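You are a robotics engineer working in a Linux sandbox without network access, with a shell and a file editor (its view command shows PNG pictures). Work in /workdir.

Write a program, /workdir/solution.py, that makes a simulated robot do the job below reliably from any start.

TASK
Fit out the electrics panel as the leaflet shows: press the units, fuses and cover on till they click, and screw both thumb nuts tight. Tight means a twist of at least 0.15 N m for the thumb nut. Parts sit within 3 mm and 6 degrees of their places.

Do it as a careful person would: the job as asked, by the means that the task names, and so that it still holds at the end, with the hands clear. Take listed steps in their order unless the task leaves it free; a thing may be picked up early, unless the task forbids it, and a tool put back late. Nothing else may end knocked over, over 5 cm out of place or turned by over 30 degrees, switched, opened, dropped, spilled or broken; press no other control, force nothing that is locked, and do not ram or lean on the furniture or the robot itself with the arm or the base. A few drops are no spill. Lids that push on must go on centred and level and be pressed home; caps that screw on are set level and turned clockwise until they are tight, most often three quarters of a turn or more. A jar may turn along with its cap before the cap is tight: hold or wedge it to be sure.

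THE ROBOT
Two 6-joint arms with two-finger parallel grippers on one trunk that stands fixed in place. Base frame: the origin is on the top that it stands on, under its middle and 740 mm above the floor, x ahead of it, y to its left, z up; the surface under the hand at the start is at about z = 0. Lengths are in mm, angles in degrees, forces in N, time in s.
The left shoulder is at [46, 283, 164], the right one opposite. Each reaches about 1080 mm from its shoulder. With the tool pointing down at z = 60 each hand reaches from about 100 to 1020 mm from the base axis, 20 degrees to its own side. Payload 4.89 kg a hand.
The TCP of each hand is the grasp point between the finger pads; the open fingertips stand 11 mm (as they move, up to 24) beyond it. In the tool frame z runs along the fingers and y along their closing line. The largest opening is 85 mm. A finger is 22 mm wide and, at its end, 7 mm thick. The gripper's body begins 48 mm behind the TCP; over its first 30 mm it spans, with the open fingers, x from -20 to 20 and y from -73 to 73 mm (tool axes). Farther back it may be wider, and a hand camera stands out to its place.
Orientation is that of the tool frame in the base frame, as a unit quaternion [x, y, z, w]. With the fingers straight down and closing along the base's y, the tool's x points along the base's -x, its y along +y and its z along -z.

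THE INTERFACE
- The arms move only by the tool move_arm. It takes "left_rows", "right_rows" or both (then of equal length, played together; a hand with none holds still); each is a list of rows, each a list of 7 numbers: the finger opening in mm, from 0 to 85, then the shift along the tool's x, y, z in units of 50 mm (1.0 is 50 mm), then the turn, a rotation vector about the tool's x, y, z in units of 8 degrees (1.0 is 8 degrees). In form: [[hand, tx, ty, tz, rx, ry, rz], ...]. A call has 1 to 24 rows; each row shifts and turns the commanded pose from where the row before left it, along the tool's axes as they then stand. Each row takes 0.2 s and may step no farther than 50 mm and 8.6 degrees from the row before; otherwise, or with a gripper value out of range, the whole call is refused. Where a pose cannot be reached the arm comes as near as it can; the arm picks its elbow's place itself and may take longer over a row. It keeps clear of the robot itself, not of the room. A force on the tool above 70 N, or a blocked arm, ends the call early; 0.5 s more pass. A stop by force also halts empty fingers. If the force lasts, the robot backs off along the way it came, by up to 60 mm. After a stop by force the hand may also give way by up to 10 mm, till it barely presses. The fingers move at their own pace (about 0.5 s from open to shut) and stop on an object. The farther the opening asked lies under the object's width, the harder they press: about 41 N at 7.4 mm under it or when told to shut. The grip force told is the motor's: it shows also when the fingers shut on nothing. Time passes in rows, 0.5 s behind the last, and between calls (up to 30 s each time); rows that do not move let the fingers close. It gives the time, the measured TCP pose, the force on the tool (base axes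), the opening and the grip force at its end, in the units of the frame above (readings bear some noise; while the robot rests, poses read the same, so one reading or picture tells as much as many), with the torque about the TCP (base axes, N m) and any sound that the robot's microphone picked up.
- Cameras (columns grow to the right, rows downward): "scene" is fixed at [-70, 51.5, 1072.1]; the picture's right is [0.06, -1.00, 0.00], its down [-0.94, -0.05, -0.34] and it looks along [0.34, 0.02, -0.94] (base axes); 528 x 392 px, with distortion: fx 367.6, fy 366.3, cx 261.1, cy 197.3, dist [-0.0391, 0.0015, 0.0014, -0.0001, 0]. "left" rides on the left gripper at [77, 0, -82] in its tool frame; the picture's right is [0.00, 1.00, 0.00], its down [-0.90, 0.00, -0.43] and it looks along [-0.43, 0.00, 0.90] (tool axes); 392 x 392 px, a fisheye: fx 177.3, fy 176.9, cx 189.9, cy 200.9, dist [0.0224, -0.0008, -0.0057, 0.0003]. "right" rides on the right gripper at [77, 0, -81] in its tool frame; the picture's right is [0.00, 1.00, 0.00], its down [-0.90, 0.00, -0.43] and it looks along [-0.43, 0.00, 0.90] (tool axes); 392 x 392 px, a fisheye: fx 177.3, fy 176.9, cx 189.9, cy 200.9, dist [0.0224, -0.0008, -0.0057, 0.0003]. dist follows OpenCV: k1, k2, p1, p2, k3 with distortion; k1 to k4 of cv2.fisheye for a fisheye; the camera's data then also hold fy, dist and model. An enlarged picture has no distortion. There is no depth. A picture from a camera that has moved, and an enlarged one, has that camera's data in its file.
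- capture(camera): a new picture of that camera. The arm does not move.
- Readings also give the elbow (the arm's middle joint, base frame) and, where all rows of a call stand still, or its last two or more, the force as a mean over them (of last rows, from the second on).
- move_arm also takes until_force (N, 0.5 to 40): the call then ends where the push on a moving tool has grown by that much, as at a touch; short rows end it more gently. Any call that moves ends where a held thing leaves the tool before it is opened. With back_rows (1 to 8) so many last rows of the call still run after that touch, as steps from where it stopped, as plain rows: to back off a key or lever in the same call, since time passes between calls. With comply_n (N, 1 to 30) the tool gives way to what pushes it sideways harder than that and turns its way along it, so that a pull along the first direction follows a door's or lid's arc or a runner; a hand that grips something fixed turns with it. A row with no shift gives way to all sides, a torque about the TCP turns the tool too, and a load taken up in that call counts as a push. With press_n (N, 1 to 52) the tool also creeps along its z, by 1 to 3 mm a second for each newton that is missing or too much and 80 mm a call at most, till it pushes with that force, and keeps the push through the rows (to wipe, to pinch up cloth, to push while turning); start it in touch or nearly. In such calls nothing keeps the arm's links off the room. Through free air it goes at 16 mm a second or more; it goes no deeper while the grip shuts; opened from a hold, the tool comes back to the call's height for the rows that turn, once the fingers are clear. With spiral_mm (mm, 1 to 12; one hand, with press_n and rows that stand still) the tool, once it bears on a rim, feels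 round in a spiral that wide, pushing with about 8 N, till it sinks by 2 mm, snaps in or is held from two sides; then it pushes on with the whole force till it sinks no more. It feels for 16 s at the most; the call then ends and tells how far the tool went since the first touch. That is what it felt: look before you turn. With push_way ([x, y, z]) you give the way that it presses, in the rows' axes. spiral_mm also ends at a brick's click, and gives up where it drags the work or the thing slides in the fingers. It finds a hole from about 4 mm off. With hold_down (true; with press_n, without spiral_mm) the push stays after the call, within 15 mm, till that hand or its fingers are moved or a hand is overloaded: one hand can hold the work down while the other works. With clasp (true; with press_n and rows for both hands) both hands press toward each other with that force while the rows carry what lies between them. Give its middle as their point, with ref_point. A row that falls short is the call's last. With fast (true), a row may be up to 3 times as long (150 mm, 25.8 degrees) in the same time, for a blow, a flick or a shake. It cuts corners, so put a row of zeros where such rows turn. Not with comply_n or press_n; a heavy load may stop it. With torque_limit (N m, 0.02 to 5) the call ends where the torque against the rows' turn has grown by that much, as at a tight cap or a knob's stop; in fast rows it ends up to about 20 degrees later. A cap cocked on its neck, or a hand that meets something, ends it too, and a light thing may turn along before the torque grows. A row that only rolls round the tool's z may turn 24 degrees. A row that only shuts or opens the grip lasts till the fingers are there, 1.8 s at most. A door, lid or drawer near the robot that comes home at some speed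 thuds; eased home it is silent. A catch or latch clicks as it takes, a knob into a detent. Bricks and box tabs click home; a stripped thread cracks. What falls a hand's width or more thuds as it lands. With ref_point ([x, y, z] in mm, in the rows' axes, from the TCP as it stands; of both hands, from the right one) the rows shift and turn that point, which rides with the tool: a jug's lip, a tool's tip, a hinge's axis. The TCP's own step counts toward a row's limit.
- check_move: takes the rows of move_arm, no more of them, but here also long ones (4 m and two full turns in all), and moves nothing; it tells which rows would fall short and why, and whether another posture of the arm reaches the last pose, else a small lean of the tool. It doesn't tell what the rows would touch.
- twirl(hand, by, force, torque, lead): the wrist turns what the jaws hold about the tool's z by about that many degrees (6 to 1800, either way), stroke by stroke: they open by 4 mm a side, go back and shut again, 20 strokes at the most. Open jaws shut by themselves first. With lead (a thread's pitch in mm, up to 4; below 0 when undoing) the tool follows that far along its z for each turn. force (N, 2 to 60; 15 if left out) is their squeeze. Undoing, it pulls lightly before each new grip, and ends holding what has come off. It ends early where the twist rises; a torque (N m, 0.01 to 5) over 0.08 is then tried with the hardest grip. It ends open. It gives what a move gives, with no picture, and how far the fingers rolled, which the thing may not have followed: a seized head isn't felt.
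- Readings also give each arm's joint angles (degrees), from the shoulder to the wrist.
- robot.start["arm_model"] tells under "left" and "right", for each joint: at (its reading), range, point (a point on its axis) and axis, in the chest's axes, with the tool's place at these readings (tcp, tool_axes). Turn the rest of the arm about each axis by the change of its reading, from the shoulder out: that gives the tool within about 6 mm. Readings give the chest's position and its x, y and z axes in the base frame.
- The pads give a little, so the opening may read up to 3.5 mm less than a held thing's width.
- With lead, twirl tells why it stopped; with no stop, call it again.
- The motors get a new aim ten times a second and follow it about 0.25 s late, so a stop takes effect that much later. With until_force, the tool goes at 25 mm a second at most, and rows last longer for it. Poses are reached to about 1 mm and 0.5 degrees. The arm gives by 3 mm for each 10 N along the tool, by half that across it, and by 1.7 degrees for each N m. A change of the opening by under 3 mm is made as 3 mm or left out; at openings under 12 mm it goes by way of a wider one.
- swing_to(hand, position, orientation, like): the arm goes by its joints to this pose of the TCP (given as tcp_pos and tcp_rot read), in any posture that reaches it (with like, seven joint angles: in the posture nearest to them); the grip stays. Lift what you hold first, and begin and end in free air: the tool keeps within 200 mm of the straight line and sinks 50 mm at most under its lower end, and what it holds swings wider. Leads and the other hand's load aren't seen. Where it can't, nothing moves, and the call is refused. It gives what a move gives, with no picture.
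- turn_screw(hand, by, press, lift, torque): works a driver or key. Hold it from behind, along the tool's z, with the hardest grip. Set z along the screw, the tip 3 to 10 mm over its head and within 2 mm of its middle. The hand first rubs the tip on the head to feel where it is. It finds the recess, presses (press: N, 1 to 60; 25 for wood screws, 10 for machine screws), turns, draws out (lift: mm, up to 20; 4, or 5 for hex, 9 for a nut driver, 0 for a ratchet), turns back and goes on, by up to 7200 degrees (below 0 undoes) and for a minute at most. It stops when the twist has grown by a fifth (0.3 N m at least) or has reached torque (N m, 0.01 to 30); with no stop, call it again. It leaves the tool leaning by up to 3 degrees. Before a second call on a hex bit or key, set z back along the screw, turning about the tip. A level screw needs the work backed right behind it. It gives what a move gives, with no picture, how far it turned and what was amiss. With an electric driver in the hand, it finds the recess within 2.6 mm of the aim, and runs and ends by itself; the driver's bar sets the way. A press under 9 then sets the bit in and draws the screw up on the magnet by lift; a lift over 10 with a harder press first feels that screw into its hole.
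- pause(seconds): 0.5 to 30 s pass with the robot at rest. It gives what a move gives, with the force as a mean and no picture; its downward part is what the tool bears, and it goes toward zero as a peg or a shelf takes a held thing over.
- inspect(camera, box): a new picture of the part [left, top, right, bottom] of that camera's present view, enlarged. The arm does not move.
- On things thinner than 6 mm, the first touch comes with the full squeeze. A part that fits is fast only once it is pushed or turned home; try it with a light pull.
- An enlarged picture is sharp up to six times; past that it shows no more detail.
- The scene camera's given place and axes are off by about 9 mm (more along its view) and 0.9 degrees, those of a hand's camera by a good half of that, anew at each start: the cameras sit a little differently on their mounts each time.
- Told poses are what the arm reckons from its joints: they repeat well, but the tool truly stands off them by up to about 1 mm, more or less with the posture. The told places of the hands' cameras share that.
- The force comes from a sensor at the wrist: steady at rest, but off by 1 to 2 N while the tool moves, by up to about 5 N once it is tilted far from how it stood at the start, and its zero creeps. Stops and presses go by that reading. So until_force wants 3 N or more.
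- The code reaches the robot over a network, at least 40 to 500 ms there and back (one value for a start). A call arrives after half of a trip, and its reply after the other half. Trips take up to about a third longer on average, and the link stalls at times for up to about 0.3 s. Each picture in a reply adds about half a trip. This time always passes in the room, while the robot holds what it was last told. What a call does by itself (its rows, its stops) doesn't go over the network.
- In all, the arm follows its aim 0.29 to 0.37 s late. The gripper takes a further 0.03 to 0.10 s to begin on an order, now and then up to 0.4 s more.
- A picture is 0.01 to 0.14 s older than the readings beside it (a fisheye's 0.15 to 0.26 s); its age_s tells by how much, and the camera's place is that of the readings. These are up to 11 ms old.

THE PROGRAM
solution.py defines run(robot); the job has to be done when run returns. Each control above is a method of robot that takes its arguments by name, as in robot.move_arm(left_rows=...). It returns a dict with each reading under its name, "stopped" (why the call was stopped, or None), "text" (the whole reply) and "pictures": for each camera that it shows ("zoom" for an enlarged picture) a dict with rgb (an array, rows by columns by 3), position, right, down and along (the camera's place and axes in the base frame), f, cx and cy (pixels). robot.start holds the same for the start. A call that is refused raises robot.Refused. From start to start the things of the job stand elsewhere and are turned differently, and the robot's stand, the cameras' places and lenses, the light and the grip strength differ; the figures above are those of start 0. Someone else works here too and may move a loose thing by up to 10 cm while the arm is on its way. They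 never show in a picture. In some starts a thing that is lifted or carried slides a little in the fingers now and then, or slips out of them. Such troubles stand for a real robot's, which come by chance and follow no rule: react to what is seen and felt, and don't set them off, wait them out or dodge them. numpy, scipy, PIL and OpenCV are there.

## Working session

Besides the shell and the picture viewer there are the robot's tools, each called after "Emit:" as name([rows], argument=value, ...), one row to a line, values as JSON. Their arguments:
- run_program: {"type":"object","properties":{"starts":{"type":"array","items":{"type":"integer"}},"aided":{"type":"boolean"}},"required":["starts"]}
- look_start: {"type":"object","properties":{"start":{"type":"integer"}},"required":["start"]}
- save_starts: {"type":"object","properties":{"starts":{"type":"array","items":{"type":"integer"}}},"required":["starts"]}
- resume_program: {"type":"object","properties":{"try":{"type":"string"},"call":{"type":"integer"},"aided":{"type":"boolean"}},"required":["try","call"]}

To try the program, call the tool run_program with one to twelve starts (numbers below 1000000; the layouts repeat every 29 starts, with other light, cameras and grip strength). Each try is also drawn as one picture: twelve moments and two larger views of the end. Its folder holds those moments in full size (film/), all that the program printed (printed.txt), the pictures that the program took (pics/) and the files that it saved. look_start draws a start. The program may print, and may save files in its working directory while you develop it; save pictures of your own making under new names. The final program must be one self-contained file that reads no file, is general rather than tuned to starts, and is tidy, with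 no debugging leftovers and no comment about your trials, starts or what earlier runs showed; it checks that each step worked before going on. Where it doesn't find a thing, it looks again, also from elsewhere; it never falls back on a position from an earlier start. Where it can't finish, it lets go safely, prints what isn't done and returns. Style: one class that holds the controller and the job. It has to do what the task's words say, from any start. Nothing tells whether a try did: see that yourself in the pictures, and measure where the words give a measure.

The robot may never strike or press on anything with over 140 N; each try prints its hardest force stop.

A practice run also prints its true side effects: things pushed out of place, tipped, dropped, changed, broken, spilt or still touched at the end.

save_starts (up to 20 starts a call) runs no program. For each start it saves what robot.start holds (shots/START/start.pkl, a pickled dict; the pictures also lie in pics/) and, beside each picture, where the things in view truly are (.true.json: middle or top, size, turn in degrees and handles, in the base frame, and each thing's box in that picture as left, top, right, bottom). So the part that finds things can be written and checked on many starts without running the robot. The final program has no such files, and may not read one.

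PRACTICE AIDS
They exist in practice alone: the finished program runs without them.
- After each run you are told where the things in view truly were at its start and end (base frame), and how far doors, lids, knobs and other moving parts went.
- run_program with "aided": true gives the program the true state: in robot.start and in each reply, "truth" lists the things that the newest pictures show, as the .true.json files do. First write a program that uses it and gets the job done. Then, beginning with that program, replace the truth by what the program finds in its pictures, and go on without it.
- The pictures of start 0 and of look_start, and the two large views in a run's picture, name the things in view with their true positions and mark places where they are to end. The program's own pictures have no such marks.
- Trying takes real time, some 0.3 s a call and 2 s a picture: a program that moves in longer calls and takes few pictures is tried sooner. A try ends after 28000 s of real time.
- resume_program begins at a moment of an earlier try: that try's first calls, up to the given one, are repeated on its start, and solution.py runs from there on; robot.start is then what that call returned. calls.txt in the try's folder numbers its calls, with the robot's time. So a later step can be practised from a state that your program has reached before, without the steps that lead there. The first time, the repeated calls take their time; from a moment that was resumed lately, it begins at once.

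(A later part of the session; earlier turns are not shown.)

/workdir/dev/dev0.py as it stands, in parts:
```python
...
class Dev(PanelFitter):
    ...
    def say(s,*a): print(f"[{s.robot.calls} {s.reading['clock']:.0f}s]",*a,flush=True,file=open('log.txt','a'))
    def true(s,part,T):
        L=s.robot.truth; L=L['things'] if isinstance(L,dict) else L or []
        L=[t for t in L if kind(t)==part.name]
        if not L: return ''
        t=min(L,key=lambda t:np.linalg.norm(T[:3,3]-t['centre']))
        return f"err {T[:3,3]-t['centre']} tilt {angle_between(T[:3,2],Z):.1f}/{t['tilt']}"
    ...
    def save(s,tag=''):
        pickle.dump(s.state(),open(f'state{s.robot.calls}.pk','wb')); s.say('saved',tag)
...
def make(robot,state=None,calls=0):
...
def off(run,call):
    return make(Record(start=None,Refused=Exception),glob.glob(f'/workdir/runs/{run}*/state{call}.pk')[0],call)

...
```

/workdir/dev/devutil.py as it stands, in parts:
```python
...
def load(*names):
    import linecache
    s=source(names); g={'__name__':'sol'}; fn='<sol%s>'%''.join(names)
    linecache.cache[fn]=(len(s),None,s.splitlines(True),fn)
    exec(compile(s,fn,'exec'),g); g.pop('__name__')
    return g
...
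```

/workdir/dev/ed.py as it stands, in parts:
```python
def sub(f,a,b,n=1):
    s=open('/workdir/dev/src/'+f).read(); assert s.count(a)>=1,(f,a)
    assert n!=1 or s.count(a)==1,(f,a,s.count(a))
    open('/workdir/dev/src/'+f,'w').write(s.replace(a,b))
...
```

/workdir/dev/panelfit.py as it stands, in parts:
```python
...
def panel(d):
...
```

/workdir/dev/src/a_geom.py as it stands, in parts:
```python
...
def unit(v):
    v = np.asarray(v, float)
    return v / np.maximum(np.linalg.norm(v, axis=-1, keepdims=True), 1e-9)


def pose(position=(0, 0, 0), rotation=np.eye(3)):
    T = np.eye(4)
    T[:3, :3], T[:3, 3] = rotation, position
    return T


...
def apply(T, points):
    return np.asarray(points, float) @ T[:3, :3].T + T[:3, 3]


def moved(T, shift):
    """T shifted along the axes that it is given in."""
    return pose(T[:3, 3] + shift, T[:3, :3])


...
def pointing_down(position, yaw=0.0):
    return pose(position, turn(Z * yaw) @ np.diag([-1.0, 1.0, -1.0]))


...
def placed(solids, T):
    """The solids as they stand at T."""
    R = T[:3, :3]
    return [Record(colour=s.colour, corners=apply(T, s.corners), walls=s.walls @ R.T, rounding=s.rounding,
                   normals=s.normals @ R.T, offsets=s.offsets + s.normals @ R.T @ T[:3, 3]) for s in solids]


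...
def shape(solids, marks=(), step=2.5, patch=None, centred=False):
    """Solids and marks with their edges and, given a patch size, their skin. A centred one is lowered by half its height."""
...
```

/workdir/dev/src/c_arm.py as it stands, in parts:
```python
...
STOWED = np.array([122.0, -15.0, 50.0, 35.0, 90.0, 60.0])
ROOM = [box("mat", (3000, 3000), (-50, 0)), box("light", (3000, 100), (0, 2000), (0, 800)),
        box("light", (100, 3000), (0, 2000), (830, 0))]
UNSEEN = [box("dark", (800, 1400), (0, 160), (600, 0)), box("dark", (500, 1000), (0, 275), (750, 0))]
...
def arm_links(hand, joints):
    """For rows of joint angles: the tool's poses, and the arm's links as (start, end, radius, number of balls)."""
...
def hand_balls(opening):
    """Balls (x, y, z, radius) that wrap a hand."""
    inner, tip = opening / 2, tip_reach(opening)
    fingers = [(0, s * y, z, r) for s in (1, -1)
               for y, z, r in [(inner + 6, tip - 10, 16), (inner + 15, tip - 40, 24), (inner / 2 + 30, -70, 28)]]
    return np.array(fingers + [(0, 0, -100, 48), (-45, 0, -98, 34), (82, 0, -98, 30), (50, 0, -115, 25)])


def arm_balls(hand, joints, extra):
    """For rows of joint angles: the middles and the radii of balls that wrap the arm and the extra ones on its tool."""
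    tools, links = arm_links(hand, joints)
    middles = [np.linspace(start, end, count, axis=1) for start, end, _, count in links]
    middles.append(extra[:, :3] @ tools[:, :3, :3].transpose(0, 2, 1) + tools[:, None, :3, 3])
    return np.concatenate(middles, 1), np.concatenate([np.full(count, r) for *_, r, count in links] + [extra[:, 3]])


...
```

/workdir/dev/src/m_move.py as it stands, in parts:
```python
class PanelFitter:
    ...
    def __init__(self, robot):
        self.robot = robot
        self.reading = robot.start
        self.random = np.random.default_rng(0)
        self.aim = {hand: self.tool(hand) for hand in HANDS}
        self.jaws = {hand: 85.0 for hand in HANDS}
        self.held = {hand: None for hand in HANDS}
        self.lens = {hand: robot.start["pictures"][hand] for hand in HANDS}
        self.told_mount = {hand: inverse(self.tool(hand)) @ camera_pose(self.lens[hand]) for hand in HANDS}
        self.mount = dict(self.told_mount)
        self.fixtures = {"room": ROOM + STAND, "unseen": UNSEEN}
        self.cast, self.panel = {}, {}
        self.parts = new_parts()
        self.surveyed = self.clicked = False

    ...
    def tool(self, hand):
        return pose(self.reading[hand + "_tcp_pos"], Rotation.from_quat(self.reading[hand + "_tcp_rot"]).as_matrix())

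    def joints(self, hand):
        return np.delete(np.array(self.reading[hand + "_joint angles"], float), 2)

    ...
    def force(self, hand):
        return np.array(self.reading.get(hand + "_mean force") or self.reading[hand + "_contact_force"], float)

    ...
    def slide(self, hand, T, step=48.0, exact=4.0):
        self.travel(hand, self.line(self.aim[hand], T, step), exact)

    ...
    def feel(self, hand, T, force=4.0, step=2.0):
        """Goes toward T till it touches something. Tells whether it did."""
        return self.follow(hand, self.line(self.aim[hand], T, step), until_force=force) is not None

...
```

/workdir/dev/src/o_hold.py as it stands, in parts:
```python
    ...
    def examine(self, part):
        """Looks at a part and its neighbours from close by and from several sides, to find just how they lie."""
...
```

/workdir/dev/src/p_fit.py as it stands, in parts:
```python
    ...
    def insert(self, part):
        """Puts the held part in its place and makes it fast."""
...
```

```bash
cd /workdir/dev; cat src/n_look.py
```

```text
    def vantages(self, hand, point, radius, count, part):
        """Tool poses from which the hand's camera sees a ball round the point from different sides."""
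        options = []
        for yaw, bearing, slant, farther in itertools.product(range(0, 360, 30), (0, -50, 50, -95, 95), (28, 12), (0, 80)):
            way = turn(Z * (yaw + bearing)) @ turn(Y * -slant) @ Z
            T = self.camera_at(hand, point + (225 + radius / 2 + farther) * way, yaw)
            q = solve_arm(hand, T)
            if q is not None:
                aside = angle_between(-way, (T @ self.mount[hand])[:3, 2]) + radius / 3
                options.append((T, q, way, slant / 4 - farther / 10 - 2 * max(aside - 45, 0)))
        if not options:
            return []
        poses, joints, ways, merits = (np.array(column) for column in zip(*options))
        merits += self.random.normal(0, 8 * misses_at(part, point), len(merits))
        merits[self.room(hand, joints, hand_balls(85), self.obstacles(), self.joints(OTHER[hand])) < 24] = -np.inf
        ring = point + np.c_[outline(6) * min(radius * 0.6, 25), np.full(6, 5)]
        tall = [s for s in self.obstacles(but=part) if s.corners[..., 2].max() > 60]
        chosen, last, spread = [], self.joints(hand), np.full(len(poses), 42.0)
        while len(chosen) < count:
            worth = merits + spread - np.abs((joints - last) * JOINT_SWING).max(1) / (30 if chosen else 60)
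            best = worth.argmax()
            if worth[best] < -60:
                break
            eye = (poses[best] @ self.mount[hand])[:3, 3]
            merits[best] = -np.inf
            if np.mean(hidden(ring, eye, tall) | shaded(ring, eye, *self.arms_in_view(hand, joints[best]))) < 0.3:
                chosen.append(poses[best])
                last, spread = joints[best], np.minimum(spread, angle_between(ways, ways[best]))
        return chosen

    def tour(self, hand, point, radius, part):
        """Takes the hand to up to three vantages of a ball round the point, and yields at each."""
        self.make_room(hand, point)
        for T in self.vantages(hand, point, radius, 3, part):
            try:
                self.go(hand, T, 85, exact=1.9)
            except RuntimeError:
                self.trouble()
                continue
            yield

    def survey(self):
        """Pictures of the whole table from above. Each further survey takes them from somewhat other places."""
        views, shift = [], self.random.uniform(-30, 30, 3) * self.surveyed
        self.surveyed = True
        for hand, place in STATIONS:
            under = np.array([*place, 0.0])
            self.make_room(hand, under)
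            self.go(hand, self.camera_at(hand, under + 400 * Z + shift, 0), 85, exact=1.9)
            views += [self.look(hand, under + [30, aside, 0], 175) for aside in (-135, 135)]
        return views

    def panel_views(self, hand, panel):
        """Pairs of pictures of the panel, with the hand turned differently for each."""
        self.make_room(hand, panel[:3, 3])
        pairs = []
        for yaw, ahead, aside in ((-75, -25, 120), (-15, -70, -50), (25, -70, 40), (95, -5, -120)):
            place = apply(panel, (ahead, -aside * SIDE[hand], 300))
            self.go(hand, self.camera_at(hand, place, -yaw * SIDE[hand]), 85, exact=1.9)
            pairs.append([self.look(hand, apply(panel, spot), 95) for spot in PANEL_SPOTS])
        return pairs

    def sights(self, views, point, radius, blur, solids=(), size=96):
        """The sights of the point in those views that show it."""
        views = [view for view in views if in_picture(view, project(view, point), -radius * view.f / 900)]
        sights = [sight(view, self.cast[view.hand], point, radius, blur, solids, size) for view in views]
        return [s for s in sights if s.shown > 0.15]

    def find_fixture(self, model, views, middle, spread, solids):
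        """Where a big thing that stands level is, within the spread (x, y, yaw) of the middle."""
        point = middle + model.hull.mean(0)
        sights = self.sights(views, point, max(spread) + max(model.size) / 2 + 30, 5, solids, 144)
        poses = np.array([pose(middle + [x, y, 0], turn(Z * yaw))
                          for x, y, yaw in self.random.uniform(-1, 1, (500, 3)) * spread])
        scale = coverage(model.skin, poses, sights)[1].mean() * np.mean([s.shown for s in sights] or 0) + 1000

        def merit(some):
            astray = (np.abs(np.c_[some[:, :2, 3] - middle[:2], turn_of(some)[:, 2]]) - spread).clip(0).sum(1)
            return coverage(model.skin, some, sights)[0] / scale + 2 * likeness(model.sketch, some, sights) - astray / 10

        poses, merits = climb(merit, poses, (16, 16, 0, 0, 0, 3), (24, 16, 10, 8, 6, 4, 4, 3, 3), self.random)
        return poses[0], merits[0]

    def calibrate(self, hand, panel, pairs):
        """Finds from the pairs of views how the hand's camera truly sits, and the panel as this arm reckons it."""
        seen = []
        for views in pairs:
            sights = [s for view, spot in zip(views, PANEL_SPOTS)
                      for s in self.sights([view], apply(panel, spot), 105, 1.5, size=144)]
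            poses = jittered(panel[None].repeat(300, 0), (8, 8, 8, 0.2, 0.2, 1.5), self.random)
            poses, _ = climb(lambda some: coverage(PANEL.skin, some, sights)[0], poses, (2.5, 2.5, 4, 0.3, 0.3, 0.8),
                             (12, 8, 6, 4, 4, 3, 3, 3), self.random)
            T, borne = fit_edges(PANEL, poses[0], views, (2.5, 2, 1.5, 1, 1, 0.8), play=0.05, slack=(30,) * 6)
            if borne > 0.4:
                seen.append((views[0].tool, inverse(views[0].camera) @ T))
        if len(seen) < 3:
            raise RuntimeError(f"the {hand} camera did not make out the panel")

        def unpack(x):
            return nudged(self.told_mount[hand], x[:6]), pose((x[6], x[7], 0), turn(Z * x[8]))

        def misses(x):
            mount, T = unpack(x)
            return np.concatenate([difference(tool @ mount @ there, T) / ([0.6] * 3 + [0.12] * 3) for tool, there in seen]
                                  + [x[:6] / ([8] * 3 + [0.7] * 3)] + [(apply(mount @ there, tips) - tips).ravel() / 0.15 for there in pads])

        pads, tips = [], np.array([[0, 30, 10], [0, -30, 10]])
        x = least_squares(misses, np.r_[np.zeros(6), panel[:2, 3], turn_of(panel)[2]]).x
        self.mount[hand] = unpack(x)[0]
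        for opening in (66, 50):
            self.grip(hand, opening)
            self.rest(hand)
            view = self.look(hand, self.tool(hand)[:3, 3], 48)
            view.screens = []
            T, borne = self.refit(pad_shape(self.opening(hand)), view.tool, view, 1.2, (2, 2, 2, 0.3, 0.3, 0.3))
            self.say("pads", hand, round(borne, 2), difference(inverse(view.tool) @ T, np.eye(4)))
            if borne > 0.5:
                pads.append(inverse(view.camera) @ T)
        self.mount[hand], self.panel[hand] = unpack(least_squares(misses, x).x)

    def refit(self, model, T, view, reach, slack):
        """Fits a shape that is nearly at T to one view. The slack is along the axes of the tool that took it."""
        shifts = np.vstack([np.zeros(2), outline(6) * 1.4 * reach]) @ view.camera[:3, :2].T
        fits = [fit_edges(model, T, [view], reach * np.array([1.4, 1, 0.8, 0.6, 0.5]), 0.05, slack, view.tool[:3, :3], moved(T, shift))
                for shift in shifts]
        return max(fits, key=lambda fit: fit[1] - 0.004 * np.sum((difference(fit[0], T)[:3] / max(slack[:3])) ** 2))

    def settled(self, model, poses, ground):
        """The poses raised or lowered till the shape rests on the ground."""
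        points = model.hull[::len(model.hull) // 60 + 1] @ poses[:, :3, :3].transpose(0, 2, 1) + poses[:, None, :3, 3]
        result = poses.copy()
        result[:, 2, 3] -= (points[..., 2] - heights(points, ground)).min(1)
        return result

    def guesses(self, model, point, spread, count):
        """Ways in which a part may lie near the point: mostly on one of its faces, else leaning."""
        faces = np.array([turn(v) for v in ((0, 0, 0), (0, 0, 0), (180, 0, 0), (90, 0, 0), (-90, 0, 0), (0, 90, 0), (0, -90, 0))])
        leans = self.random.normal(0, 25, (count, 3)) * (self.random.random((count, 1)) < 0.6)
        poses = np.tile(pose(point), (count, 1, 1))
        poses[:, :3, :3] = (turn(Z * self.random.uniform(0, 360, (count, 1))) @ turn(leans)
                            @ faces[self.random.integers(len(faces), size=count)])
        poses[:, :2, 3] += self.random.normal(0, spread / 2, (count, 2))
        return poses

    def search(self, part, views, point, spread, fine):
        """The pose near the point that best explains the views, and how well it does (0 to 1)."""
        model, radius = part.shape, part.radius
        solids = self.obstacles(but=part, near=(point, 250))
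        ground = [s for s in solids if gaps(point, [s]) < radius + spread + 10 and s.corners[..., 2].max() < point[2] + radius]
        screens = [s for s in solids if COLOURS.index(s.colour) not in GROUND]
        sights = self.sights(views, point, 1.25 * radius + spread + 5, radius / 14, screens)
        if not sights:
            return None, 0.0
        scale = len(sights) * np.prod(model.size) ** (2 / 3)

        homes = [self.panel[views[0].hand] @ T for T in [part.home, part.seat if part.entered else None] if T is not None]
        homes = [T for T in homes if np.linalg.norm(T[:3, 3] - point) < radius]

        def merit(poses):
            hovering = np.abs(poses[:, 2, 3] - self.settled(model, poses, ground)[:, 2, 3])
            for T in homes:
                hovering = np.minimum(hovering, np.linalg.norm(poses[:, :3, 3] - T[:3, 3], axis=1))
            return coverage(model.skin, poses, sights)[0] / scale + 1.5 * likeness(model.sketch, poses, sights) - 0.2 * np.log1p((hovering / (4 + radius / 8)) ** 2)

        poses = np.array([*self.settled(model, self.guesses(model, point, spread, 700), ground), *homes * 3])
        step = radius / 10 + spread / 5
        poses, merits = climb(merit, poses, (step, step, step, 14, 14, 14), (70, 50, 40, 30, 24, 20, 16, 16), self.random)
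        if not fine:
            sunk = np.mean(gaps(apply(poses[0], model.skin.points), screens) < 0)
            colour = np.divide(*coverage(model.skin, poses[:1], sights))[0]
            return poses[0], 0.6 * colour + likeness(model.sketch, poses[:1], sights)[0] - sunk
        views = [Record(**{**vars(view), "screens": view.screens + self.screens(part, point)}) for view in views]
        reaches = np.array([3, 2.2, 1.6, 1.2, 1, 0.8]) * np.clip(radius / 25, 0.6, 1.4)
        poses, borne = map(np.array, zip(*[fit_edges(model, T, views, reaches) for T in distinct(part, poses)[:5] + homes]))
        best = np.argmax(borne + 0.3 * merit(poses))
        colour = np.divide(*coverage(model.skin, poses, sights))[best]
        return poses[best], min(borne[best] + 0.5 * colour, 2.4 * borne[best], 0.8 + 2 * colour)

    def in_work_area(self, points):
        """Which points lie on the mat and within the robot's reach, not behind the basket or the leaflet."""
        x, y, _ = apply(inverse(self.panel["right"]), points).T
        return (points[:, 0] > 20) & (y > -540) & (y < 560) & (x < np.where(np.abs(y) < 140, 185, 330))

    def blobs(self, part, views):
        """Places where the views show a patch of about the part's size and colour, the clearest first."""
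        skin, solids, size = part.shape.skin, self.obstacles(but=part), np.sort(part.shape.size)
        areas = np.bincount(skin.colours, np.linalg.norm(skin.facing, axis=1))
        floors = [s for s in solids if s.corners[..., 2].max() < 60]
        found = []
        for view, colour in itertools.product(views, np.flatnonzero(areas > 0.2 * areas.sum())):
            eye, shown = view.camera[:3, 3], evidence(view, self.cast[view.hand])[colour].clip(0)
            for s in solids[len(ROOM):] + view.screens:
                corners = s.corners.reshape(-1, 3)
                alike = s.colour == COLOURS[colour] or corners[:, 2].max() > 80 or {s.colour, COLOURS[colour]} == {"dark", "light"}
                if alike and apply(inverse(view.camera), corners)[:, 2].min() > 20:
                    cv2.fillConvexPoly(shown, cv2.convexHull(project(view, corners).astype(np.int32)), 0)
            sigma = np.sqrt(size[1] * size[2]) / 3 * view.f / eye[2]
            response = cv2.GaussianBlur(shown, (0, 0), sigma) - cv2.GaussianBlur(shown, (0, 0), 2 * sigma)
            peaks = np.argwhere((response > 0.04) & (response == cv2.dilate(response, np.ones((9, 9)))))
            rays = np.c_[(peaks[:, ::-1] - view.centre) / view.f, np.ones(len(peaks))] @ view.camera[:3, :3].T
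            points = eye + rays * (10 - eye[2]) / rays[:, 2:]
            points = eye + rays * (heights(points, floors)[:, None] + (size[0] + size[1]) / 4 - eye[2]) / rays[:, 2:]
            fine = self.in_work_area(points) & ~shaded(points, eye, *view.arms) & (gaps(points, solids) > -3)
            fine &= ~hidden(points, eye, self.fixtures["basket"] + self.fixtures["leaflet"], 3.0)
            found += zip(response[tuple(peaks[fine].T)], points[fine])
        places = []
        for _, point in sorted(found, key=lambda blob: -blob[0]):
            if all(np.linalg.norm(point - other) > 0.7 * part.radius + 4 for other in places):
                places.append(point)
        return places

    def spot_parts(self, views):
        """Finds roughly how the missing parts lie, the large ones first so that nothing small is seen in them."""
        for part in sorted(self.parts, key=lambda part: -np.sort(part.shape.size)[1:].prod()):
            if part.pose is None:
                best = 0.3
                for point in self.blobs(part, views)[:5]:
                    T, quality = self.search(part, views, point, 3 + part.radius / 4, fine=False)
                    quality -= 0.2 * misses_at(part, point)
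                    if quality > best:
                        best, part.pose, part.examined = quality, T, False
                self.note_spot(part, best)

    def place_fixtures(self, views, panel):
        """Enters the panel with its board, and the leaflet and the basket that stand by it."""
        solids = placed(PANEL.solids + BOARD, panel)
        leaflet, _ = self.find_fixture(LEAFLET_FOOT, views, apply(panel, (166, 10, 0)), (16, 70, 4), solids)
        basket, _ = self.find_fixture(BASKET, views, apply(panel, (0, 530, 0)), (120, 60, 6), solids)
        self.fixtures.update(unseen=[], panel=solids, leaflet=placed(LEAFLET, leaflet), basket=placed(BASKET.solids, basket))

    def explore(self):
        """Finds the panel and what stands round it, calibrates both cameras on it, and finds the parts."""
        views = self.survey()
        self.cast = {hand: colour_cast([view for view in views if view.hand == hand]) for hand in HANDS}
        panel, quality = self.find_fixture(PLATE, views, np.array([340.0, -20, 0]), (110, 220, 20), STAND)
        self.say("plate", panel[:2, 3], round(quality, 2))
        if quality < 0.8:
            raise RuntimeError("the panel was not found")
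        self.place_fixtures(views, panel)
        for hand in ("right", "left"):
            self.calibrate(hand, panel, self.panel_views(hand, panel))
        for view in views:
            view.camera = view.tool @ self.mount[view.hand]
        self.place_fixtures(views, between(self.panel["left"], self.panel["right"], 0.5))
        self.keep(views)
        self.spot_parts(views)

    def find_again(self, part):
        """Looks for a part round where it was last, and if that fails for all loose parts all over the table."""
        point, part.last_at, seat = part.last_at, None, self.panel["right"] @ part.seat
        if part.entered and misses_at(part, seat[:3, 3]) < 2:
            part.pose = seat
        elif point is not None:
            hand = self.hands_for(point)[0]
            self.spot_parts([self.look(hand, point, 150) for _ in self.tour(hand, point, 150, part)])
        if part.pose is None:
            views = self.survey()
            for other in self.parts:
                if not other.fitted:
                    other.pose = None
            self.spot_parts(views)
        if part.pose is None:
            raise RuntimeError("it is nowhere to be seen")
```

```bash
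cd /workdir; ls runs/038_start16 | head -30; grep -n "STOP\|TROUBLE" runs/038_start16/log.txt | cut -c1-260 | head -20; ls shots | head -40; cat shots/16/pics/000_scene.true.json 2>/dev/null | head -c 1500; ls shots/16 shots/16/pics
```

```text
calls.txt
film
film.png
log.txt
pics
printed.txt
solution.py
state106.pk
state124.pk
state142.pk
state160.pk
state179.pk
state201.pk
state64.pk
state83.pk
state98.pk
v001_exam.jpg
v002_exam.jpg
v003_exam.jpg
v004_exam.jpg
v005_exam.jpg
v006_exam.jpg
v007_exam.jpg
18:[112 193s] STOP stopped in row 5 (left hand): the force on the tool passed its limit at 80 N (the readings are from after the stop); the commanded pose is now the measured one [] None ['examine', 'tour', 'go', 'travel']
19:[112 193s] TROUBLE RuntimeError('the left hand was stopped: stopped in row 5 (left hand): the force on the tool passed its limit at 80 N (the readings are from after the stop); the commanded pose is now the measured one | go travel 
32:[167 297s] STOP stopped in row 5 (left hand): the force on the tool passed its limit at 70 N (the readings are from after the stop); the commanded pose is now the measured one [] None ['examine', 'tour', 'go', 'travel']
33:[167 297s] TROUBLE RuntimeError('the left hand was stopped: stopped in row 5 (left hand): the force on the tool passed its limit at 70 N (the readings are from after the stop); the commanded pose is now the measured one | go travel 
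38:[184 330s] STOP stopped in row 2 (left hand): the force on the tool passed its limit at 70 N (the readings are from after the stop); the commanded pose is now the measured one [] None ['examine', 'tour', 'go', 'travel']
39:[184 330s] TROUBLE RuntimeError('the left hand was stopped: stopped in row 2 (left hand): the force on the tool passed its limit at 70 N (the readings are from after the stop); the commanded pose is now the measured one | go travel 
44:[206 375s] STOP stopped in row 13 (left hand): the force on the tool passed its limit at 70 N (the readings are from after the stop); the commanded pose is now the measured one [] None ['examine', 'tour', 'go', 'travel']
45:[206 375s] TROUBLE RuntimeError('the left hand was stopped: stopped in row 13 (left hand): the force on the tool passed its limit at 70 N (the readings are from after the stop); the commanded pose is now the measured on | go travel 
0
1
10
11
12
13
14
15
16
17
18
19
2
20
21
22
23
24
25
26
27
28
3
4
5
6
7
8
9
{"time_s": 0.0, "things": [{"name": "bike battery", "centre": [520.0, 326.0, 23.0], "size": [113.0, 46.0, 91.0], "yaw": 96.0, "tilt": 90, "foot_top_z": [0.0, 46.0], "box": [155, 122, 193, 153]}, {"name": "battery clamp bar", "centre": [298.0, 267.0, 26.0], "size": [164.0, 18.0, 8.0], "yaw": -90.0, "tilt": 0, "foot_top_z": [22.0, 30.0], "box": [162, 196, 214, 202]}, {"name": "thumb nut", "centre": [101.0, 87.0, 7.0], "size": [23.0, 23.0, 14.0], "yaw": 46.0, "tilt": 0, "foot_top_z": [0.0, 14.0], "box": [240, 258, 247, 265]}, {"name": "thumb nut", "centre": [118.0, 139.0, 7.0], "size": [23.0, 23.0, 14.0], "yaw": 85.0, "tilt": 0, "foot_top_z": [0.0, 14.0], "box": [223, 253, 231, 260]}, {"name": "red blade fuse", "centre": [195.0, -65.0, 15.0], "size": [6.0, 19.0, 19.0], "yaw": -9.0, "tilt": 87, "foot_top_z":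 [11.0, 19.0], "box": [288, 228, 295, 235]}, {"name": "blue blade fuse", "centre": [222.0, 369.0, 15.0], "size": [6.0, 19.0, 19.0], "yaw": -118.0, "tilt": 87, "foot_top_z": [11.0, 19.0]}, {"name": "yellow blade fuse", "centre": [212.0, 271.0, 15.0], "size": [6.0, 19.0, 19.0], "yaw": -5.0, "tilt": 87, "foot_top_z": [11.0, 19.0], "box": [183, 224, 189, 230]}, {"name": "green blade fuse", "centre": [152.0, 33.0, 15.0], "size": [6.0, 19.0, 19.0], "yaw": 33.0, "tilt": 87, "foot_top_z": [11.0, 19.0], "box": [258, 242, 265, 249]}, {"name": "fuse cover", "centre": [79.0, -155.0, 13.0], "size": [105.0, 35.0, 26.0], "yaw": 169.0, "tilt": 0, "foot_top_z": [0.0, 26.0], "box": [313, 250, 3shots/16:
pics
start.pkl

shots/16/pics:
000_left.json
000_left.png
000_left.true.json
000_right.json
000_right.png
000_right.true.json
000_scene.json
000_scene.png
000_scene.true.json
```

```bash
cd /workdir; grep -n "^1[01][0-9] \|^ *11[0-2]" runs/038_start16/calls.txt | cut -c1-200 | tail -8; sed -n 10,19p runs/038_start16/log.txt | cut -c1-220; python - <<'EOF'
import cv2,numpy as np
a=[cv2.resize(cv2.imread(f'/workdir/shots/{n}/pics/000_scene.png'),None,fx=1.5,fy=1.5) for n in (16,0)]
cv2.imwrite('/tmp/a.png',np.hstack(a))
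EOF
```

```text
112:112 192.7 s move_arm
113:113 196.8 s move_arm
114:114 200.6 s move_arm
115:115 202.4 s move_arm
116:116 203.7 s move_arm
117:117 204.9 s move_arm
118:118 208.3 s move_arm
119:119 209.3 s move_arm
[72 111s] drag left [513.6 323.2  69.9] [  0.   0. -10.] [ 47.3  37.    0.    0.    0.  -22. ]
[81 130s] dragged off [-39.6 -37.   -0.3  -0.   -0.7  21.2] F [0.1 1.  3.3] M [-0.05, -0.04, -0.03] op 0.0 ['the force on the tool changed by as much as was asked']
[83 134s] saved 
[91 148s] exam battery left q0.99 [527. 328.  22.] err [ 0.5  0.2 -0.9] tilt 88.8/90 v2
[91 148s] drag left [513.  327.7  69.2] [  0.   0. -10.] [ 92.2  22.9   0.   -0.   -0.  -22. ]
[96 161s] dragged off [-92.9 -27.8  -5.    0.   -0.4  21.9] F [ 0.3  0.  -0.1] M [-0.01, 0.06, 0.0] op 0.0 []
[98 164s] saved 
[106 180s] saved 
[112 193s] STOP stopped in row 5 (left hand): the force on the tool passed its limit at 80 N (the readings are from after the stop); the commanded pose is now the measured one [] None ['examine', 'tour', 'go', 'travel']
[112 193s] TROUBLE RuntimeError('the left hand was stopped: stopped in row 5 (left hand): the force on the tool passed its limit at 80 N (the readings are from after the stop); the commanded pose is now the measured one 
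```

View /tmp/a.png

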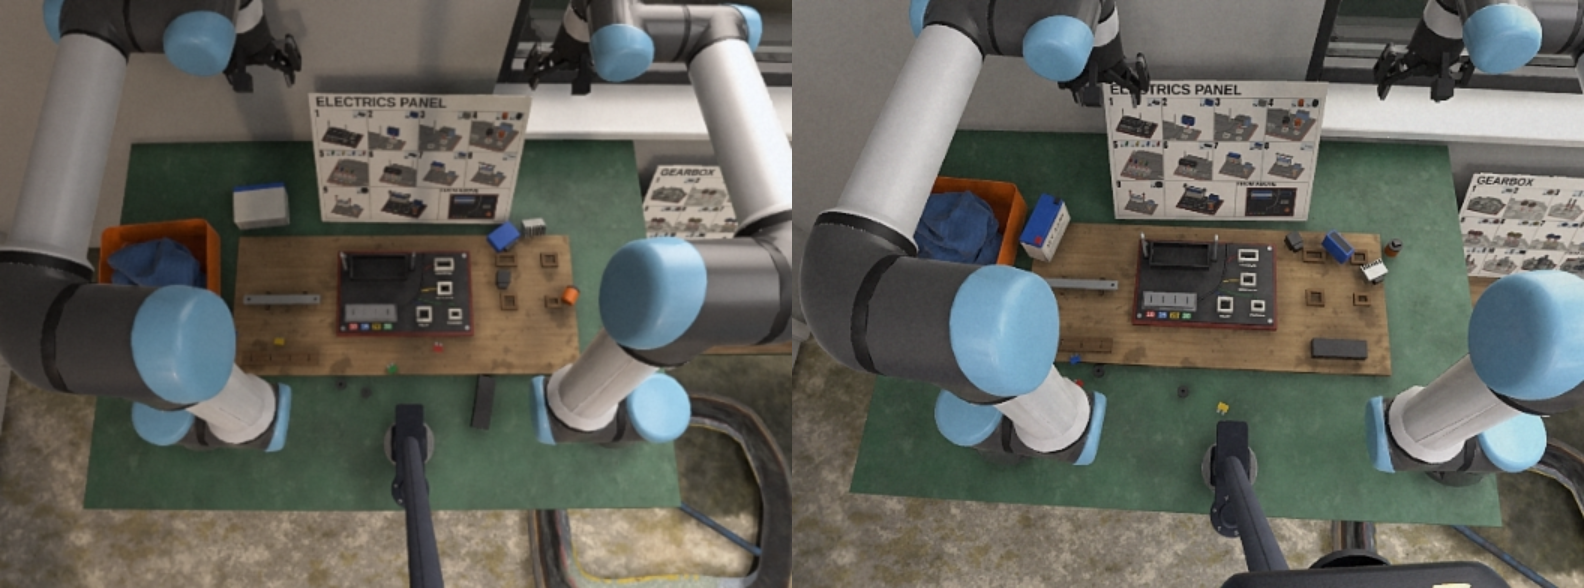

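```bash
cd /workdir; python - <<'EOF'
import cv2,numpy as np,json
for n in (16,9,0,3,12,20):
    c=json.load(open(f'shots/{n}/pics/000_scene.json')); c=c.get('camera',c) if 'position' not in c else c
    im=cv2.imread(f'shots/{n}/pics/000_scene.png').astype(int)
    g=(im[...,1]-im[...,2]>18)&(im[...,1]-im[...,0]>3)
    K=np.array([[c['f'],0,c['cx']],[0,c.get('fy',c['f']),c['cy']],[0,0,1]])
    ys,xs=np.nonzero(cv2.morphologyEx(g.astype(np.uint8),cv2.MORPH_OPEN,np.ones((3,3))))
    p=cv2.undistortPoints(np.c_[xs,ys].astype(float)[:,None],K,np.array(c['dist']))[:,0]
    r=p[:,:1]*np.array(c['right'])+p[:,1:]*np.array(c['down'])+np.array(c['along'])
    P=np.array(c['position'])-r*(c['position'][2]/r[:,2:])
    T=json.load(open(f'shots/{n}/pics/000_scene.true.json'))['things']
    pan=[(t['name'],t['centre'],t['size'],t['yaw']) for t in T if 'panel' in t['name'] or 'leaflet' in t['name'] or 'sheet' in t['name']]
    print(n,np.percentile(P[:,0],[0.1,99.9]).round(),np.percentile(P[:,1],[0.1,99.9]).round(),pan)
EOF
python - <<'EOF'
import json,glob
for n in range(29):
    T=json.load(open(f'/workdir/shots/{n}/pics/000_scene.true.json'))['things']
    print(n,[(t['centre'][:2],t['yaw']) for t in T if t['name'].startswith('electrics') or t['name'].endswith('panel')][:1],end='; ')
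EOF
```

```text
16 [-144.  438.] [-542.  333.] [('electrics leaflet', [578.0, -22.0, 133.0], [420.0, 193.0, 265.0], -91.0)]
9 [-124.  664.] [-627.  560.] [('electrics leaflet', [576.0, -14.0, 133.0], [420.0, 193.0, 265.0], -92.0), ('electrics panel', [313.0, -45.0, 76.0], [290.0, 190.0, 128.0], -90.0)]
0 [-100.  705.] [-526.  665.] [('electrics leaflet', [617.0, 52.0, 133.0], [420.0, 193.0, 265.0], -88.0), ('electrics panel', [363.0, 55.0, 76.0], [290.0, 190.0, 128.0], -90.0)]
3 [-90. 731.] [-734.  244.] [('electrics leaflet', [617.0, -162.0, 133.0], [420.0, 193.0, 265.0], -90.0), ('electrics panel', [363.0, -145.0, 76.0], [290.0, 190.0, 128.0], -90.0)]
12 [-102.  716.] [-548.  630.] [('electrics leaflet', [618.0, 5.0, 133.0], [420.0, 193.0, 265.0], -90.0), ('electrics panel', [363.0, 5.0, 76.0], [290.0, 190.0, 128.0], -90.0)]
20 [-78. 716.] [-596.  439.] [('electrics leaflet', [628.0, -74.0, 133.0], [420.0, 193.0, 265.0], -89.0), ('electrics panel', [363.0, -45.0, 76.0], [290.0, 190.0, 128.0], -90.0)]
0 [([617.0, 52.0], -88.0)]; 1 [([627.0, 58.0], -91.0)]; 2 [([625.0, -55.0], -90.0)]; 3 [([617.0, -162.0], -90.0)]; 4 [([626.0, -37.0], -92.0)]; 5 [([619.0, 44.0], -88.0)]; 6 [([618.0, -45.0], -90.0)]; 7 [([625.0, -30.0], -88.0)]; 8 [([620.0, -29.0], -91.0)]; 9 [([576.0, -14.0], -92.0)]; 10 [([620.0, -33.0], -90.0)]; 11 [([618.0, -45.0], -90.0)]; 12 [([618.0, 5.0], -90.0)]; 13 [([629.0, 66.0], -89.0)]; 14 [([633.0, 13.0], -90.0)]; 15 [([632.0, -41.0], -91.0)]; 16 [([578.0, -22.0], -91.0)]; 17 [([625.0, -4.0], -91.0)]; 18 [([622.0, -44.0], -89.0)]; 19 [([618.0, 55.0], -90.0)]; 20 [([628.0, -74.0], -89.0)]; 21 [([620.0, 54.0], -87.0)]; 22 [([616.0, -26.0], -89.0)]; 23 [([634.0, -137.0], -89.0)]; 24 [([630.0, -46.0], -89.0)]; 25 [([618.0, 55.0], -90.0)]; 26 [([621.0, -19.0],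 -92.0)]; 27 [([624.0, -49.0], -91.0)]; 28 [([615.0, 65.0], -90.0)]; 
```

```bash
cd /workdir; cat > solution.py <<'EOF'
import sys; sys.path.insert(0,'/workdir/dev')
from dev0 import *
def run(robot):
    r=robot.start
    q=np.delete(np.array(r['left_joint angles']),2)
    print(r['left_tcp_pos'],r['left_contact_force'],r['left_ft_torque'],q)
    m,rad=arm_balls('left',q,hand_balls(85))
    i=np.argsort(-(m[0,:,0]+rad))[:4]
    print(i,m[0,i],rad[i],m[0,i,0]+rad[i])
    print(arm_links('left',q)[0][0])
EOF
```

```text
(no output)
```

Emit:
resume_program(try="038_start16", call=112)

```text
start 16: the program ran to its end; ended at 193 s after 0 calls; force stops 1, the hardest at 80 N; side effects: none; picture: runs/039_start16/film.png
truly, at the start (base frame, mm): bike battery middle [520.0, 326.0, 23.0], turned 96.0 degrees; battery clamp bar middle [298.0, 267.0, 26.0], turned -90.0 degrees; thumb nut middle [101.0, 87.0, 7.0], turned 46.0 degrees; thumb nut middle [118.0, 139.0, 7.0], turned 85.0 degrees; red blade fuse middle [195.0, -65.0, 15.0], turned -9.0 degrees; blue blade fuse middle [222.0, 369.0, 15.0], turned -118.0 degrees; yellow blade fuse middle [212.0, 271.0, 15.0], turned -5.0 degrees; green blade fuse middle [152.0, 33.0, 15.0], turned 33.0 degrees; fuse cover middle [79.0, -155.0, 13.0], turned 169.0 degrees; ignition unit middle [435.0, -217.0, 24.0], turned 127.0 degrees; finned regulator middle [465.0, -284.0, 18.0], turned -83.0 degrees; starter relay middle [339.0, -208.0, 26.0], turned 173.0 degrees; flasher can middle [307.0, -352.0, 27.0], turned 64.0 degrees; electrics leaflet middle [578.0, -22.0, 133.0], turned -91.0 degrees
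truly, at the end (base frame, mm): bike battery middle [604.0, 294.0, 23.0], turned 95.0 degrees; battery clamp bar middle [298.0, 267.0, 26.0], turned -90.0 degrees; thumb nut middle [101.0, 87.0, 7.0], turned 46.0 degrees; thumb nut middle [118.0, 139.0, 7.0], turned 85.0 degrees; red blade fuse middle [195.0, -65.0, 15.0], turned -9.0 degrees; blue blade fuse middle [222.0, 369.0, 15.0], turned -118.0 degrees; yellow blade fuse middle [212.0, 271.0, 15.0], turned -5.0 degrees; green blade fuse middle [152.0, 33.0, 15.0], turned 33.0 degrees; fuse cover middle [79.0, -155.0, 13.0], turned 169.0 degrees; ignition unit middle [435.0, -217.0, 24.0], turned 127.0 degrees; finned regulator middle [465.0, -284.0, 18.0], turned -83.0 degrees; starter relay middle [339.0, -208.0, 26.0], turned 173.0 degrees; flasher can middle [307.0, -352.0, 27.0], turned 64.0 degrees; electrics leaflet middle [578.0, -22.0, 133.0], turned -91.0 degrees
[632.1, 280.7, 283.6] [-5.1, 0.5, -1.3] [0.0, -0.11, -0.11] [  1.    9.3  90.5 104.4  91.1  64.9]
[43 44 42 46] [[680.8 254.8 316.7]
 [672.  256.9 356.5]
 [675.2 259.3 286.2]
 [643.5 319.3 383.4]] [24. 28. 16. 34.] [704.8 700.  691.2 677.5]
[[ -0.4  -0.9   0.1 631.7]
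 [ -0.9   0.4   0.  280.6]
 [ -0.1  -0.1  -1.  283.4]
 [  0.    0.    0.    1. ]]
```

```bash
cd /workdir/dev; python - <<'EOF'
from ed import *
sub('c_arm','''ROOM = [box("mat", (3000, 3000), (-50, 0)), box("light", (3000, 100), (0, 2000), (0, 800)),
        box("light", (100, 3000), (0, 2000), (830, 0))]''','''ROOM = [box("mat", (3000, 3000), (-50, 0)), box("light", (3000, 100), (0, 2000), (0, 950)),
        box("light", (100, 3000), (0, 2000), (440, 0))]  # from the panel's middle''')
sub('m_move','{"room": ROOM + STAND, "unseen": UNSEEN}','{"room": placed(ROOM, pose((310, -150, 0))) + STAND, "unseen": UNSEEN}')
sub('n_look','self.fixtures.update(unseen=[], panel=solids, leaflet=placed(LEAFLET, leaflet), basket=placed(BASKET.solids, basket))','''self.fixtures.update(room=placed(ROOM, panel) + STAND, unseen=[], panel=solids,
                             leaflet=placed(LEAFLET, leaflet), basket=placed(BASKET.solids, basket))''')
EOF
cat ed.py; grep -n "ROOM" src/*.py *.py | cut -c1-150; python - <<'EOF'
import sys; sys.path.insert(0,'/workdir/dev')
from dev0 import *
j=off('038_start16',83); b=j.parts[9]; print(b.pose, apply(b.pose,b.shape.solids[2].corners.mean((0,1))), j.panel['left'])
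print(j.fixtures['basket'][0].corners[-1].round())
EOF
```

```text
def sub(f,a,b,n=1):
    s=open('/workdir/dev/src/'+f).read(); assert s.count(a)>=1,(f,a)
    assert n!=1 or s.count(a)==1,(f,a,s.count(a))
    open('/workdir/dev/src/'+f,'w').write(s.replace(a,b))
def cut(f,a,b,new=''):
    s=open('/workdir/dev/src/'+f).read(); i=s.index(a); k=s.index(b,i) if b else len(s); open('/workdir/dev/src/'+f,'w').write(s[:i]+new+s[k:])
src/c_arm.py:20:ROOM = [box("mat", (3000, 3000), (-50, 0)), box("light", (3000, 100), (0, 2000), (0, 800)),
src/m_move.py:16:        self.fixtures = {"room": ROOM + STAND, "unseen": UNSEEN}
src/n_look.py:193:            for s in solids[len(ROOM):] + view.screens:
devutil.py:38:    j.random=np.random.default_rng(0); j.told_mount=D['told']; j.mount=dict(D['told']); j.panel={}; j.parts=g['new_parts'](); j.fixtures
devutil.py:51:    j.random=np.random.default_rng(0); j.told_mount=D['told']; j.mount=D['mount']; j.panel=D['panel']; j.parts=g['new_parts'](); j.fixtu
[[ -0.    0.1   1.  526.4]
 [  0.   -1.    0.1 328.5]
 [  1.    0.    0.   22.9]
 [  0.    0.    0.    1. ]] [573.  285.6   7.6] [[  1.   -0.    0.  313.4]
 [  0.    1.    0.    5.7]
 [  0.    0.    1.    0. ]
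 [  0.    0.    0.    1. ]]
[[447. 636.  85.]
 [435. 646.  85.]
 [158. 623.  85.]
 [148. 611.  85.]
 [165. 404.  85.]
 [177. 394.  85.]
 [454. 417.  85.]
 [464. 429.  85.]]Traceback (most recent call last):
  File "<stdin>", line 2, in <module>
  File "/workdir/dev/ed.py", line 2, in sub
    s=open('/workdir/dev/src/'+f).read(); assert s.count(a)>=1,(f,a)
      ~~~~^^^^^^^^^^^^^^^^^^^^^^^
FileNotFoundError: [Errno 2] No such file or directory: '/workdir/dev/src/c_arm'
```

View /workdir/runs/038_start16/v002_exam.jpg

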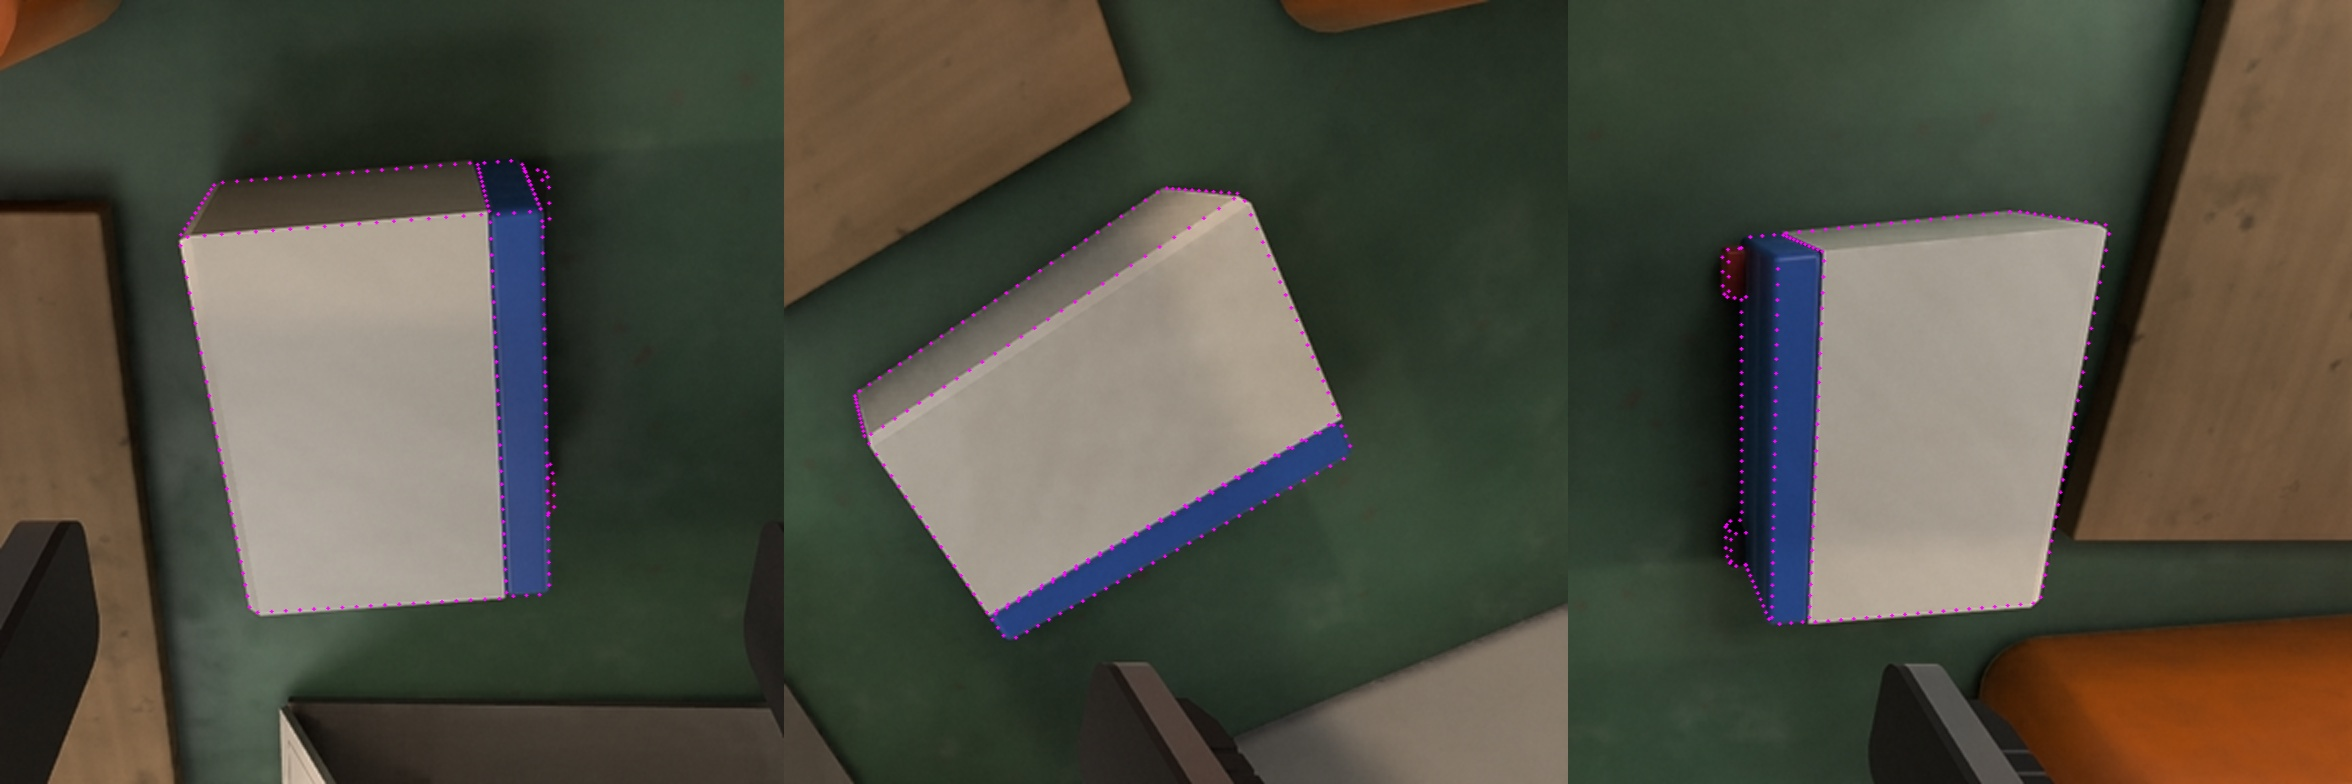

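```bash
cd /workdir/dev; cat > ed.py <<'EOF'
def P(f): return '/workdir/dev/src/'+f+('' if f.endswith('.py') else '.py')
def sub(f,a,b,n=1):
    s=open(P(f)).read(); assert s.count(a)>=1,(f,a)
    assert n!=1 or s.count(a)==1,(f,a,s.count(a))
    open(P(f),'w').write(s.replace(a,b))
def cut(f,a,b,new=''):
    s=open(P(f)).read(); i=s.index(a); k=s.index(b,i) if b else len(s); open(P(f),'w').write(s[:i]+new+s[k:])
EOF
python - <<'EOF'
from ed import *
sub('c_arm','''ROOM = [box("mat", (3000, 3000), (-50, 0)), box("light", (3000, 100), (0, 2000), (0, 800)),
        box("light", (100, 3000), (0, 2000), (830, 0))]''','''ROOM = [box("mat", (3000, 3000), (-50, 0)), box("light", (3000, 100), (0, 2000), (0, 950)),
        box("light", (100, 3000), (0, 2000), (450, 0))]  # from the panel's middle''')
sub('m_move','{"room": ROOM + STAND, "unseen": UNSEEN}','{"room": placed(ROOM, pose((310, -150, 0))) + STAND, "unseen": UNSEEN}')
sub('n_look','self.fixtures.update(unseen=[], panel=solids, leaflet=placed(LEAFLET, leaflet), basket=placed(BASKET.solids, basket))','''self.fixtures.update(room=placed(ROOM, panel) + STAND, unseen=[], panel=solids,
                             leaflet=placed(LEAFLET, leaflet), basket=placed(BASKET.solids, basket))''')
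EOF
cat > /workdir/solution.py <<'EOF'
import sys; sys.path.insert(0,'/workdir/dev')
from dev0 import *
def run(robot):
    j=make(robot,'/workdir/runs/038_start16/state64.pk',64)
    h='left'
    for z in (250,120):
        T=pointing_down((600,330,z),0)
        j.go(h,T,0)
        j.feel(h,moved(T,150*X),4,5)
        j.say(j.tool(h)[:3,3],j.force(h),j.reading['left_ft_torque'],j.reading['stopped'])
        m,rad=arm_balls(h,j.joints(h),hand_balls(0)); i=np.argsort(-(m[0,:,0]+rad))[:3]; j.say(i,m[0,i],rad[i])
        j.slide(h,T)
    b=j.parts[9]
    j.examine(b)
    j.save()
    out=b.pose[:3,2]; axis=unit(np.cross(out,Z))
    for t in b.shape.solids[2:]: j.say(apply(b.pose,t.corners.mean((0,1))))
EOF
```

```text
(no output)
```

Emit:
resume_program(try="038_start16", call=64, aided=true)

```text
start 16: the program ran to its end; ended at 113 s after 15 calls; force stops 0; side effects: none; picture: runs/040_start16/film.png
truly, at the start (base frame, mm): bike battery middle [520.0, 326.0, 23.0], turned 96.0 degrees; battery clamp bar middle [298.0, 267.0, 26.0], turned -90.0 degrees; thumb nut middle [101.0, 87.0, 7.0], turned 46.0 degrees; thumb nut middle [118.0, 139.0, 7.0], turned 85.0 degrees; red blade fuse middle [195.0, -65.0, 15.0], turned -9.0 degrees; blue blade fuse middle [222.0, 369.0, 15.0], turned -118.0 degrees; yellow blade fuse middle [212.0, 271.0, 15.0], turned -5.0 degrees; green blade fuse middle [152.0, 33.0, 15.0], turned 33.0 degrees; fuse cover middle [79.0, -155.0, 13.0], turned 169.0 degrees; ignition unit middle [435.0, -217.0, 24.0], turned 127.0 degrees; finned regulator middle [465.0, -284.0, 18.0], turned -83.0 degrees; starter relay middle [339.0, -208.0, 26.0], turned 173.0 degrees; flasher can middle [307.0, -352.0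, 27.0], turned 64.0 degrees; electrics leaflet middle [578.0, -22.0, 133.0], turned -91.0 degrees
truly, at the end (base frame, mm): bike battery middle [520.0, 326.0, 23.0], turned 96.0 degrees; battery clamp bar middle [298.0, 267.0, 26.0], turned -90.0 degrees; thumb nut middle [101.0, 87.0, 7.0], turned 46.0 degrees; thumb nut middle [118.0, 139.0, 7.0], turned 85.0 degrees; red blade fuse middle [195.0, -65.0, 15.0], turned -9.0 degrees; blue blade fuse middle [222.0, 369.0, 15.0], turned -118.0 degrees; yellow blade fuse middle [212.0, 271.0, 15.0], turned -5.0 degrees; green blade fuse middle [152.0, 33.0, 15.0], turned 33.0 degrees; fuse cover middle [79.0, -155.0, 13.0], turned 169.0 degrees; ignition unit middle [435.0, -217.0, 24.0], turned 127.0 degrees; finned regulator middle [465.0, -284.0, 18.0], turned -83.0 degrees; starter relay middle [339.0, -208.0, 26.0], turned 173.0 degrees; flasher can middle [307.0, -352.0, 27.0], turned 64.0 degrees; blue work shirt middle [323.0, 531.0, 46.0], its own corners (two of the hem, then the upper outer ends) [[309.0, 626.0, 8.0], [344.0, 523.0, 6.0], [186.0, 600.0, 16.0], [380.0, 607.0, 5.0]], the middle of its top edge [297.0, 417.0, 8.0], 12% lying open; orange washing basket middle [305.0, 523.0, 43.0], turned -85.0 degrees; electrics leaflet middle [578.0, -22.0, 133.0], turned -91.0 degrees
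```

```bash
cd /workdir; cat runs/040_start16/log.txt | cut -c1-250
```

```text
[67 90s] [647.2 329.9 249.3] [ 0.3  0.3 -0.3] [-0.06, 0.05, -0.02] stopped in row 12 (left hand): the force on the tool changed by as much as was asked; the commanded pose now lies on the row's line, as far along as the tool got
[67 90s] [46 45 38] [[691.9 329.8 347.2]
 [646.9 330.  349. ]
 [646.6 329.9 391. ]] [34. 48. 48.]
[70 96s] [646.8 329.8 120.8] [-0.3  0.1 -0.1] [0.0, -0.03, -0.02] stopped in row 12 (left hand): the force on the tool changed by as much as was asked; the commanded pose now lies on the row's line, as far along as the tool got
[70 96s] [46 35 36] [[691.7 330.1 218.1]
 [647.  329.7 382.2]
 [647.  329.8 342.2]] [34. 48. 48.]
[79 112s] exam battery left q1.04 [520. 326.  23.] err [ 0.2  0.4 -0.4] tilt 89.1/90 v1
[79 112s] saved 
[79 112s] [567.4 284.3   6.8]
[79 112s] [557.1 377.7   6.6]
```

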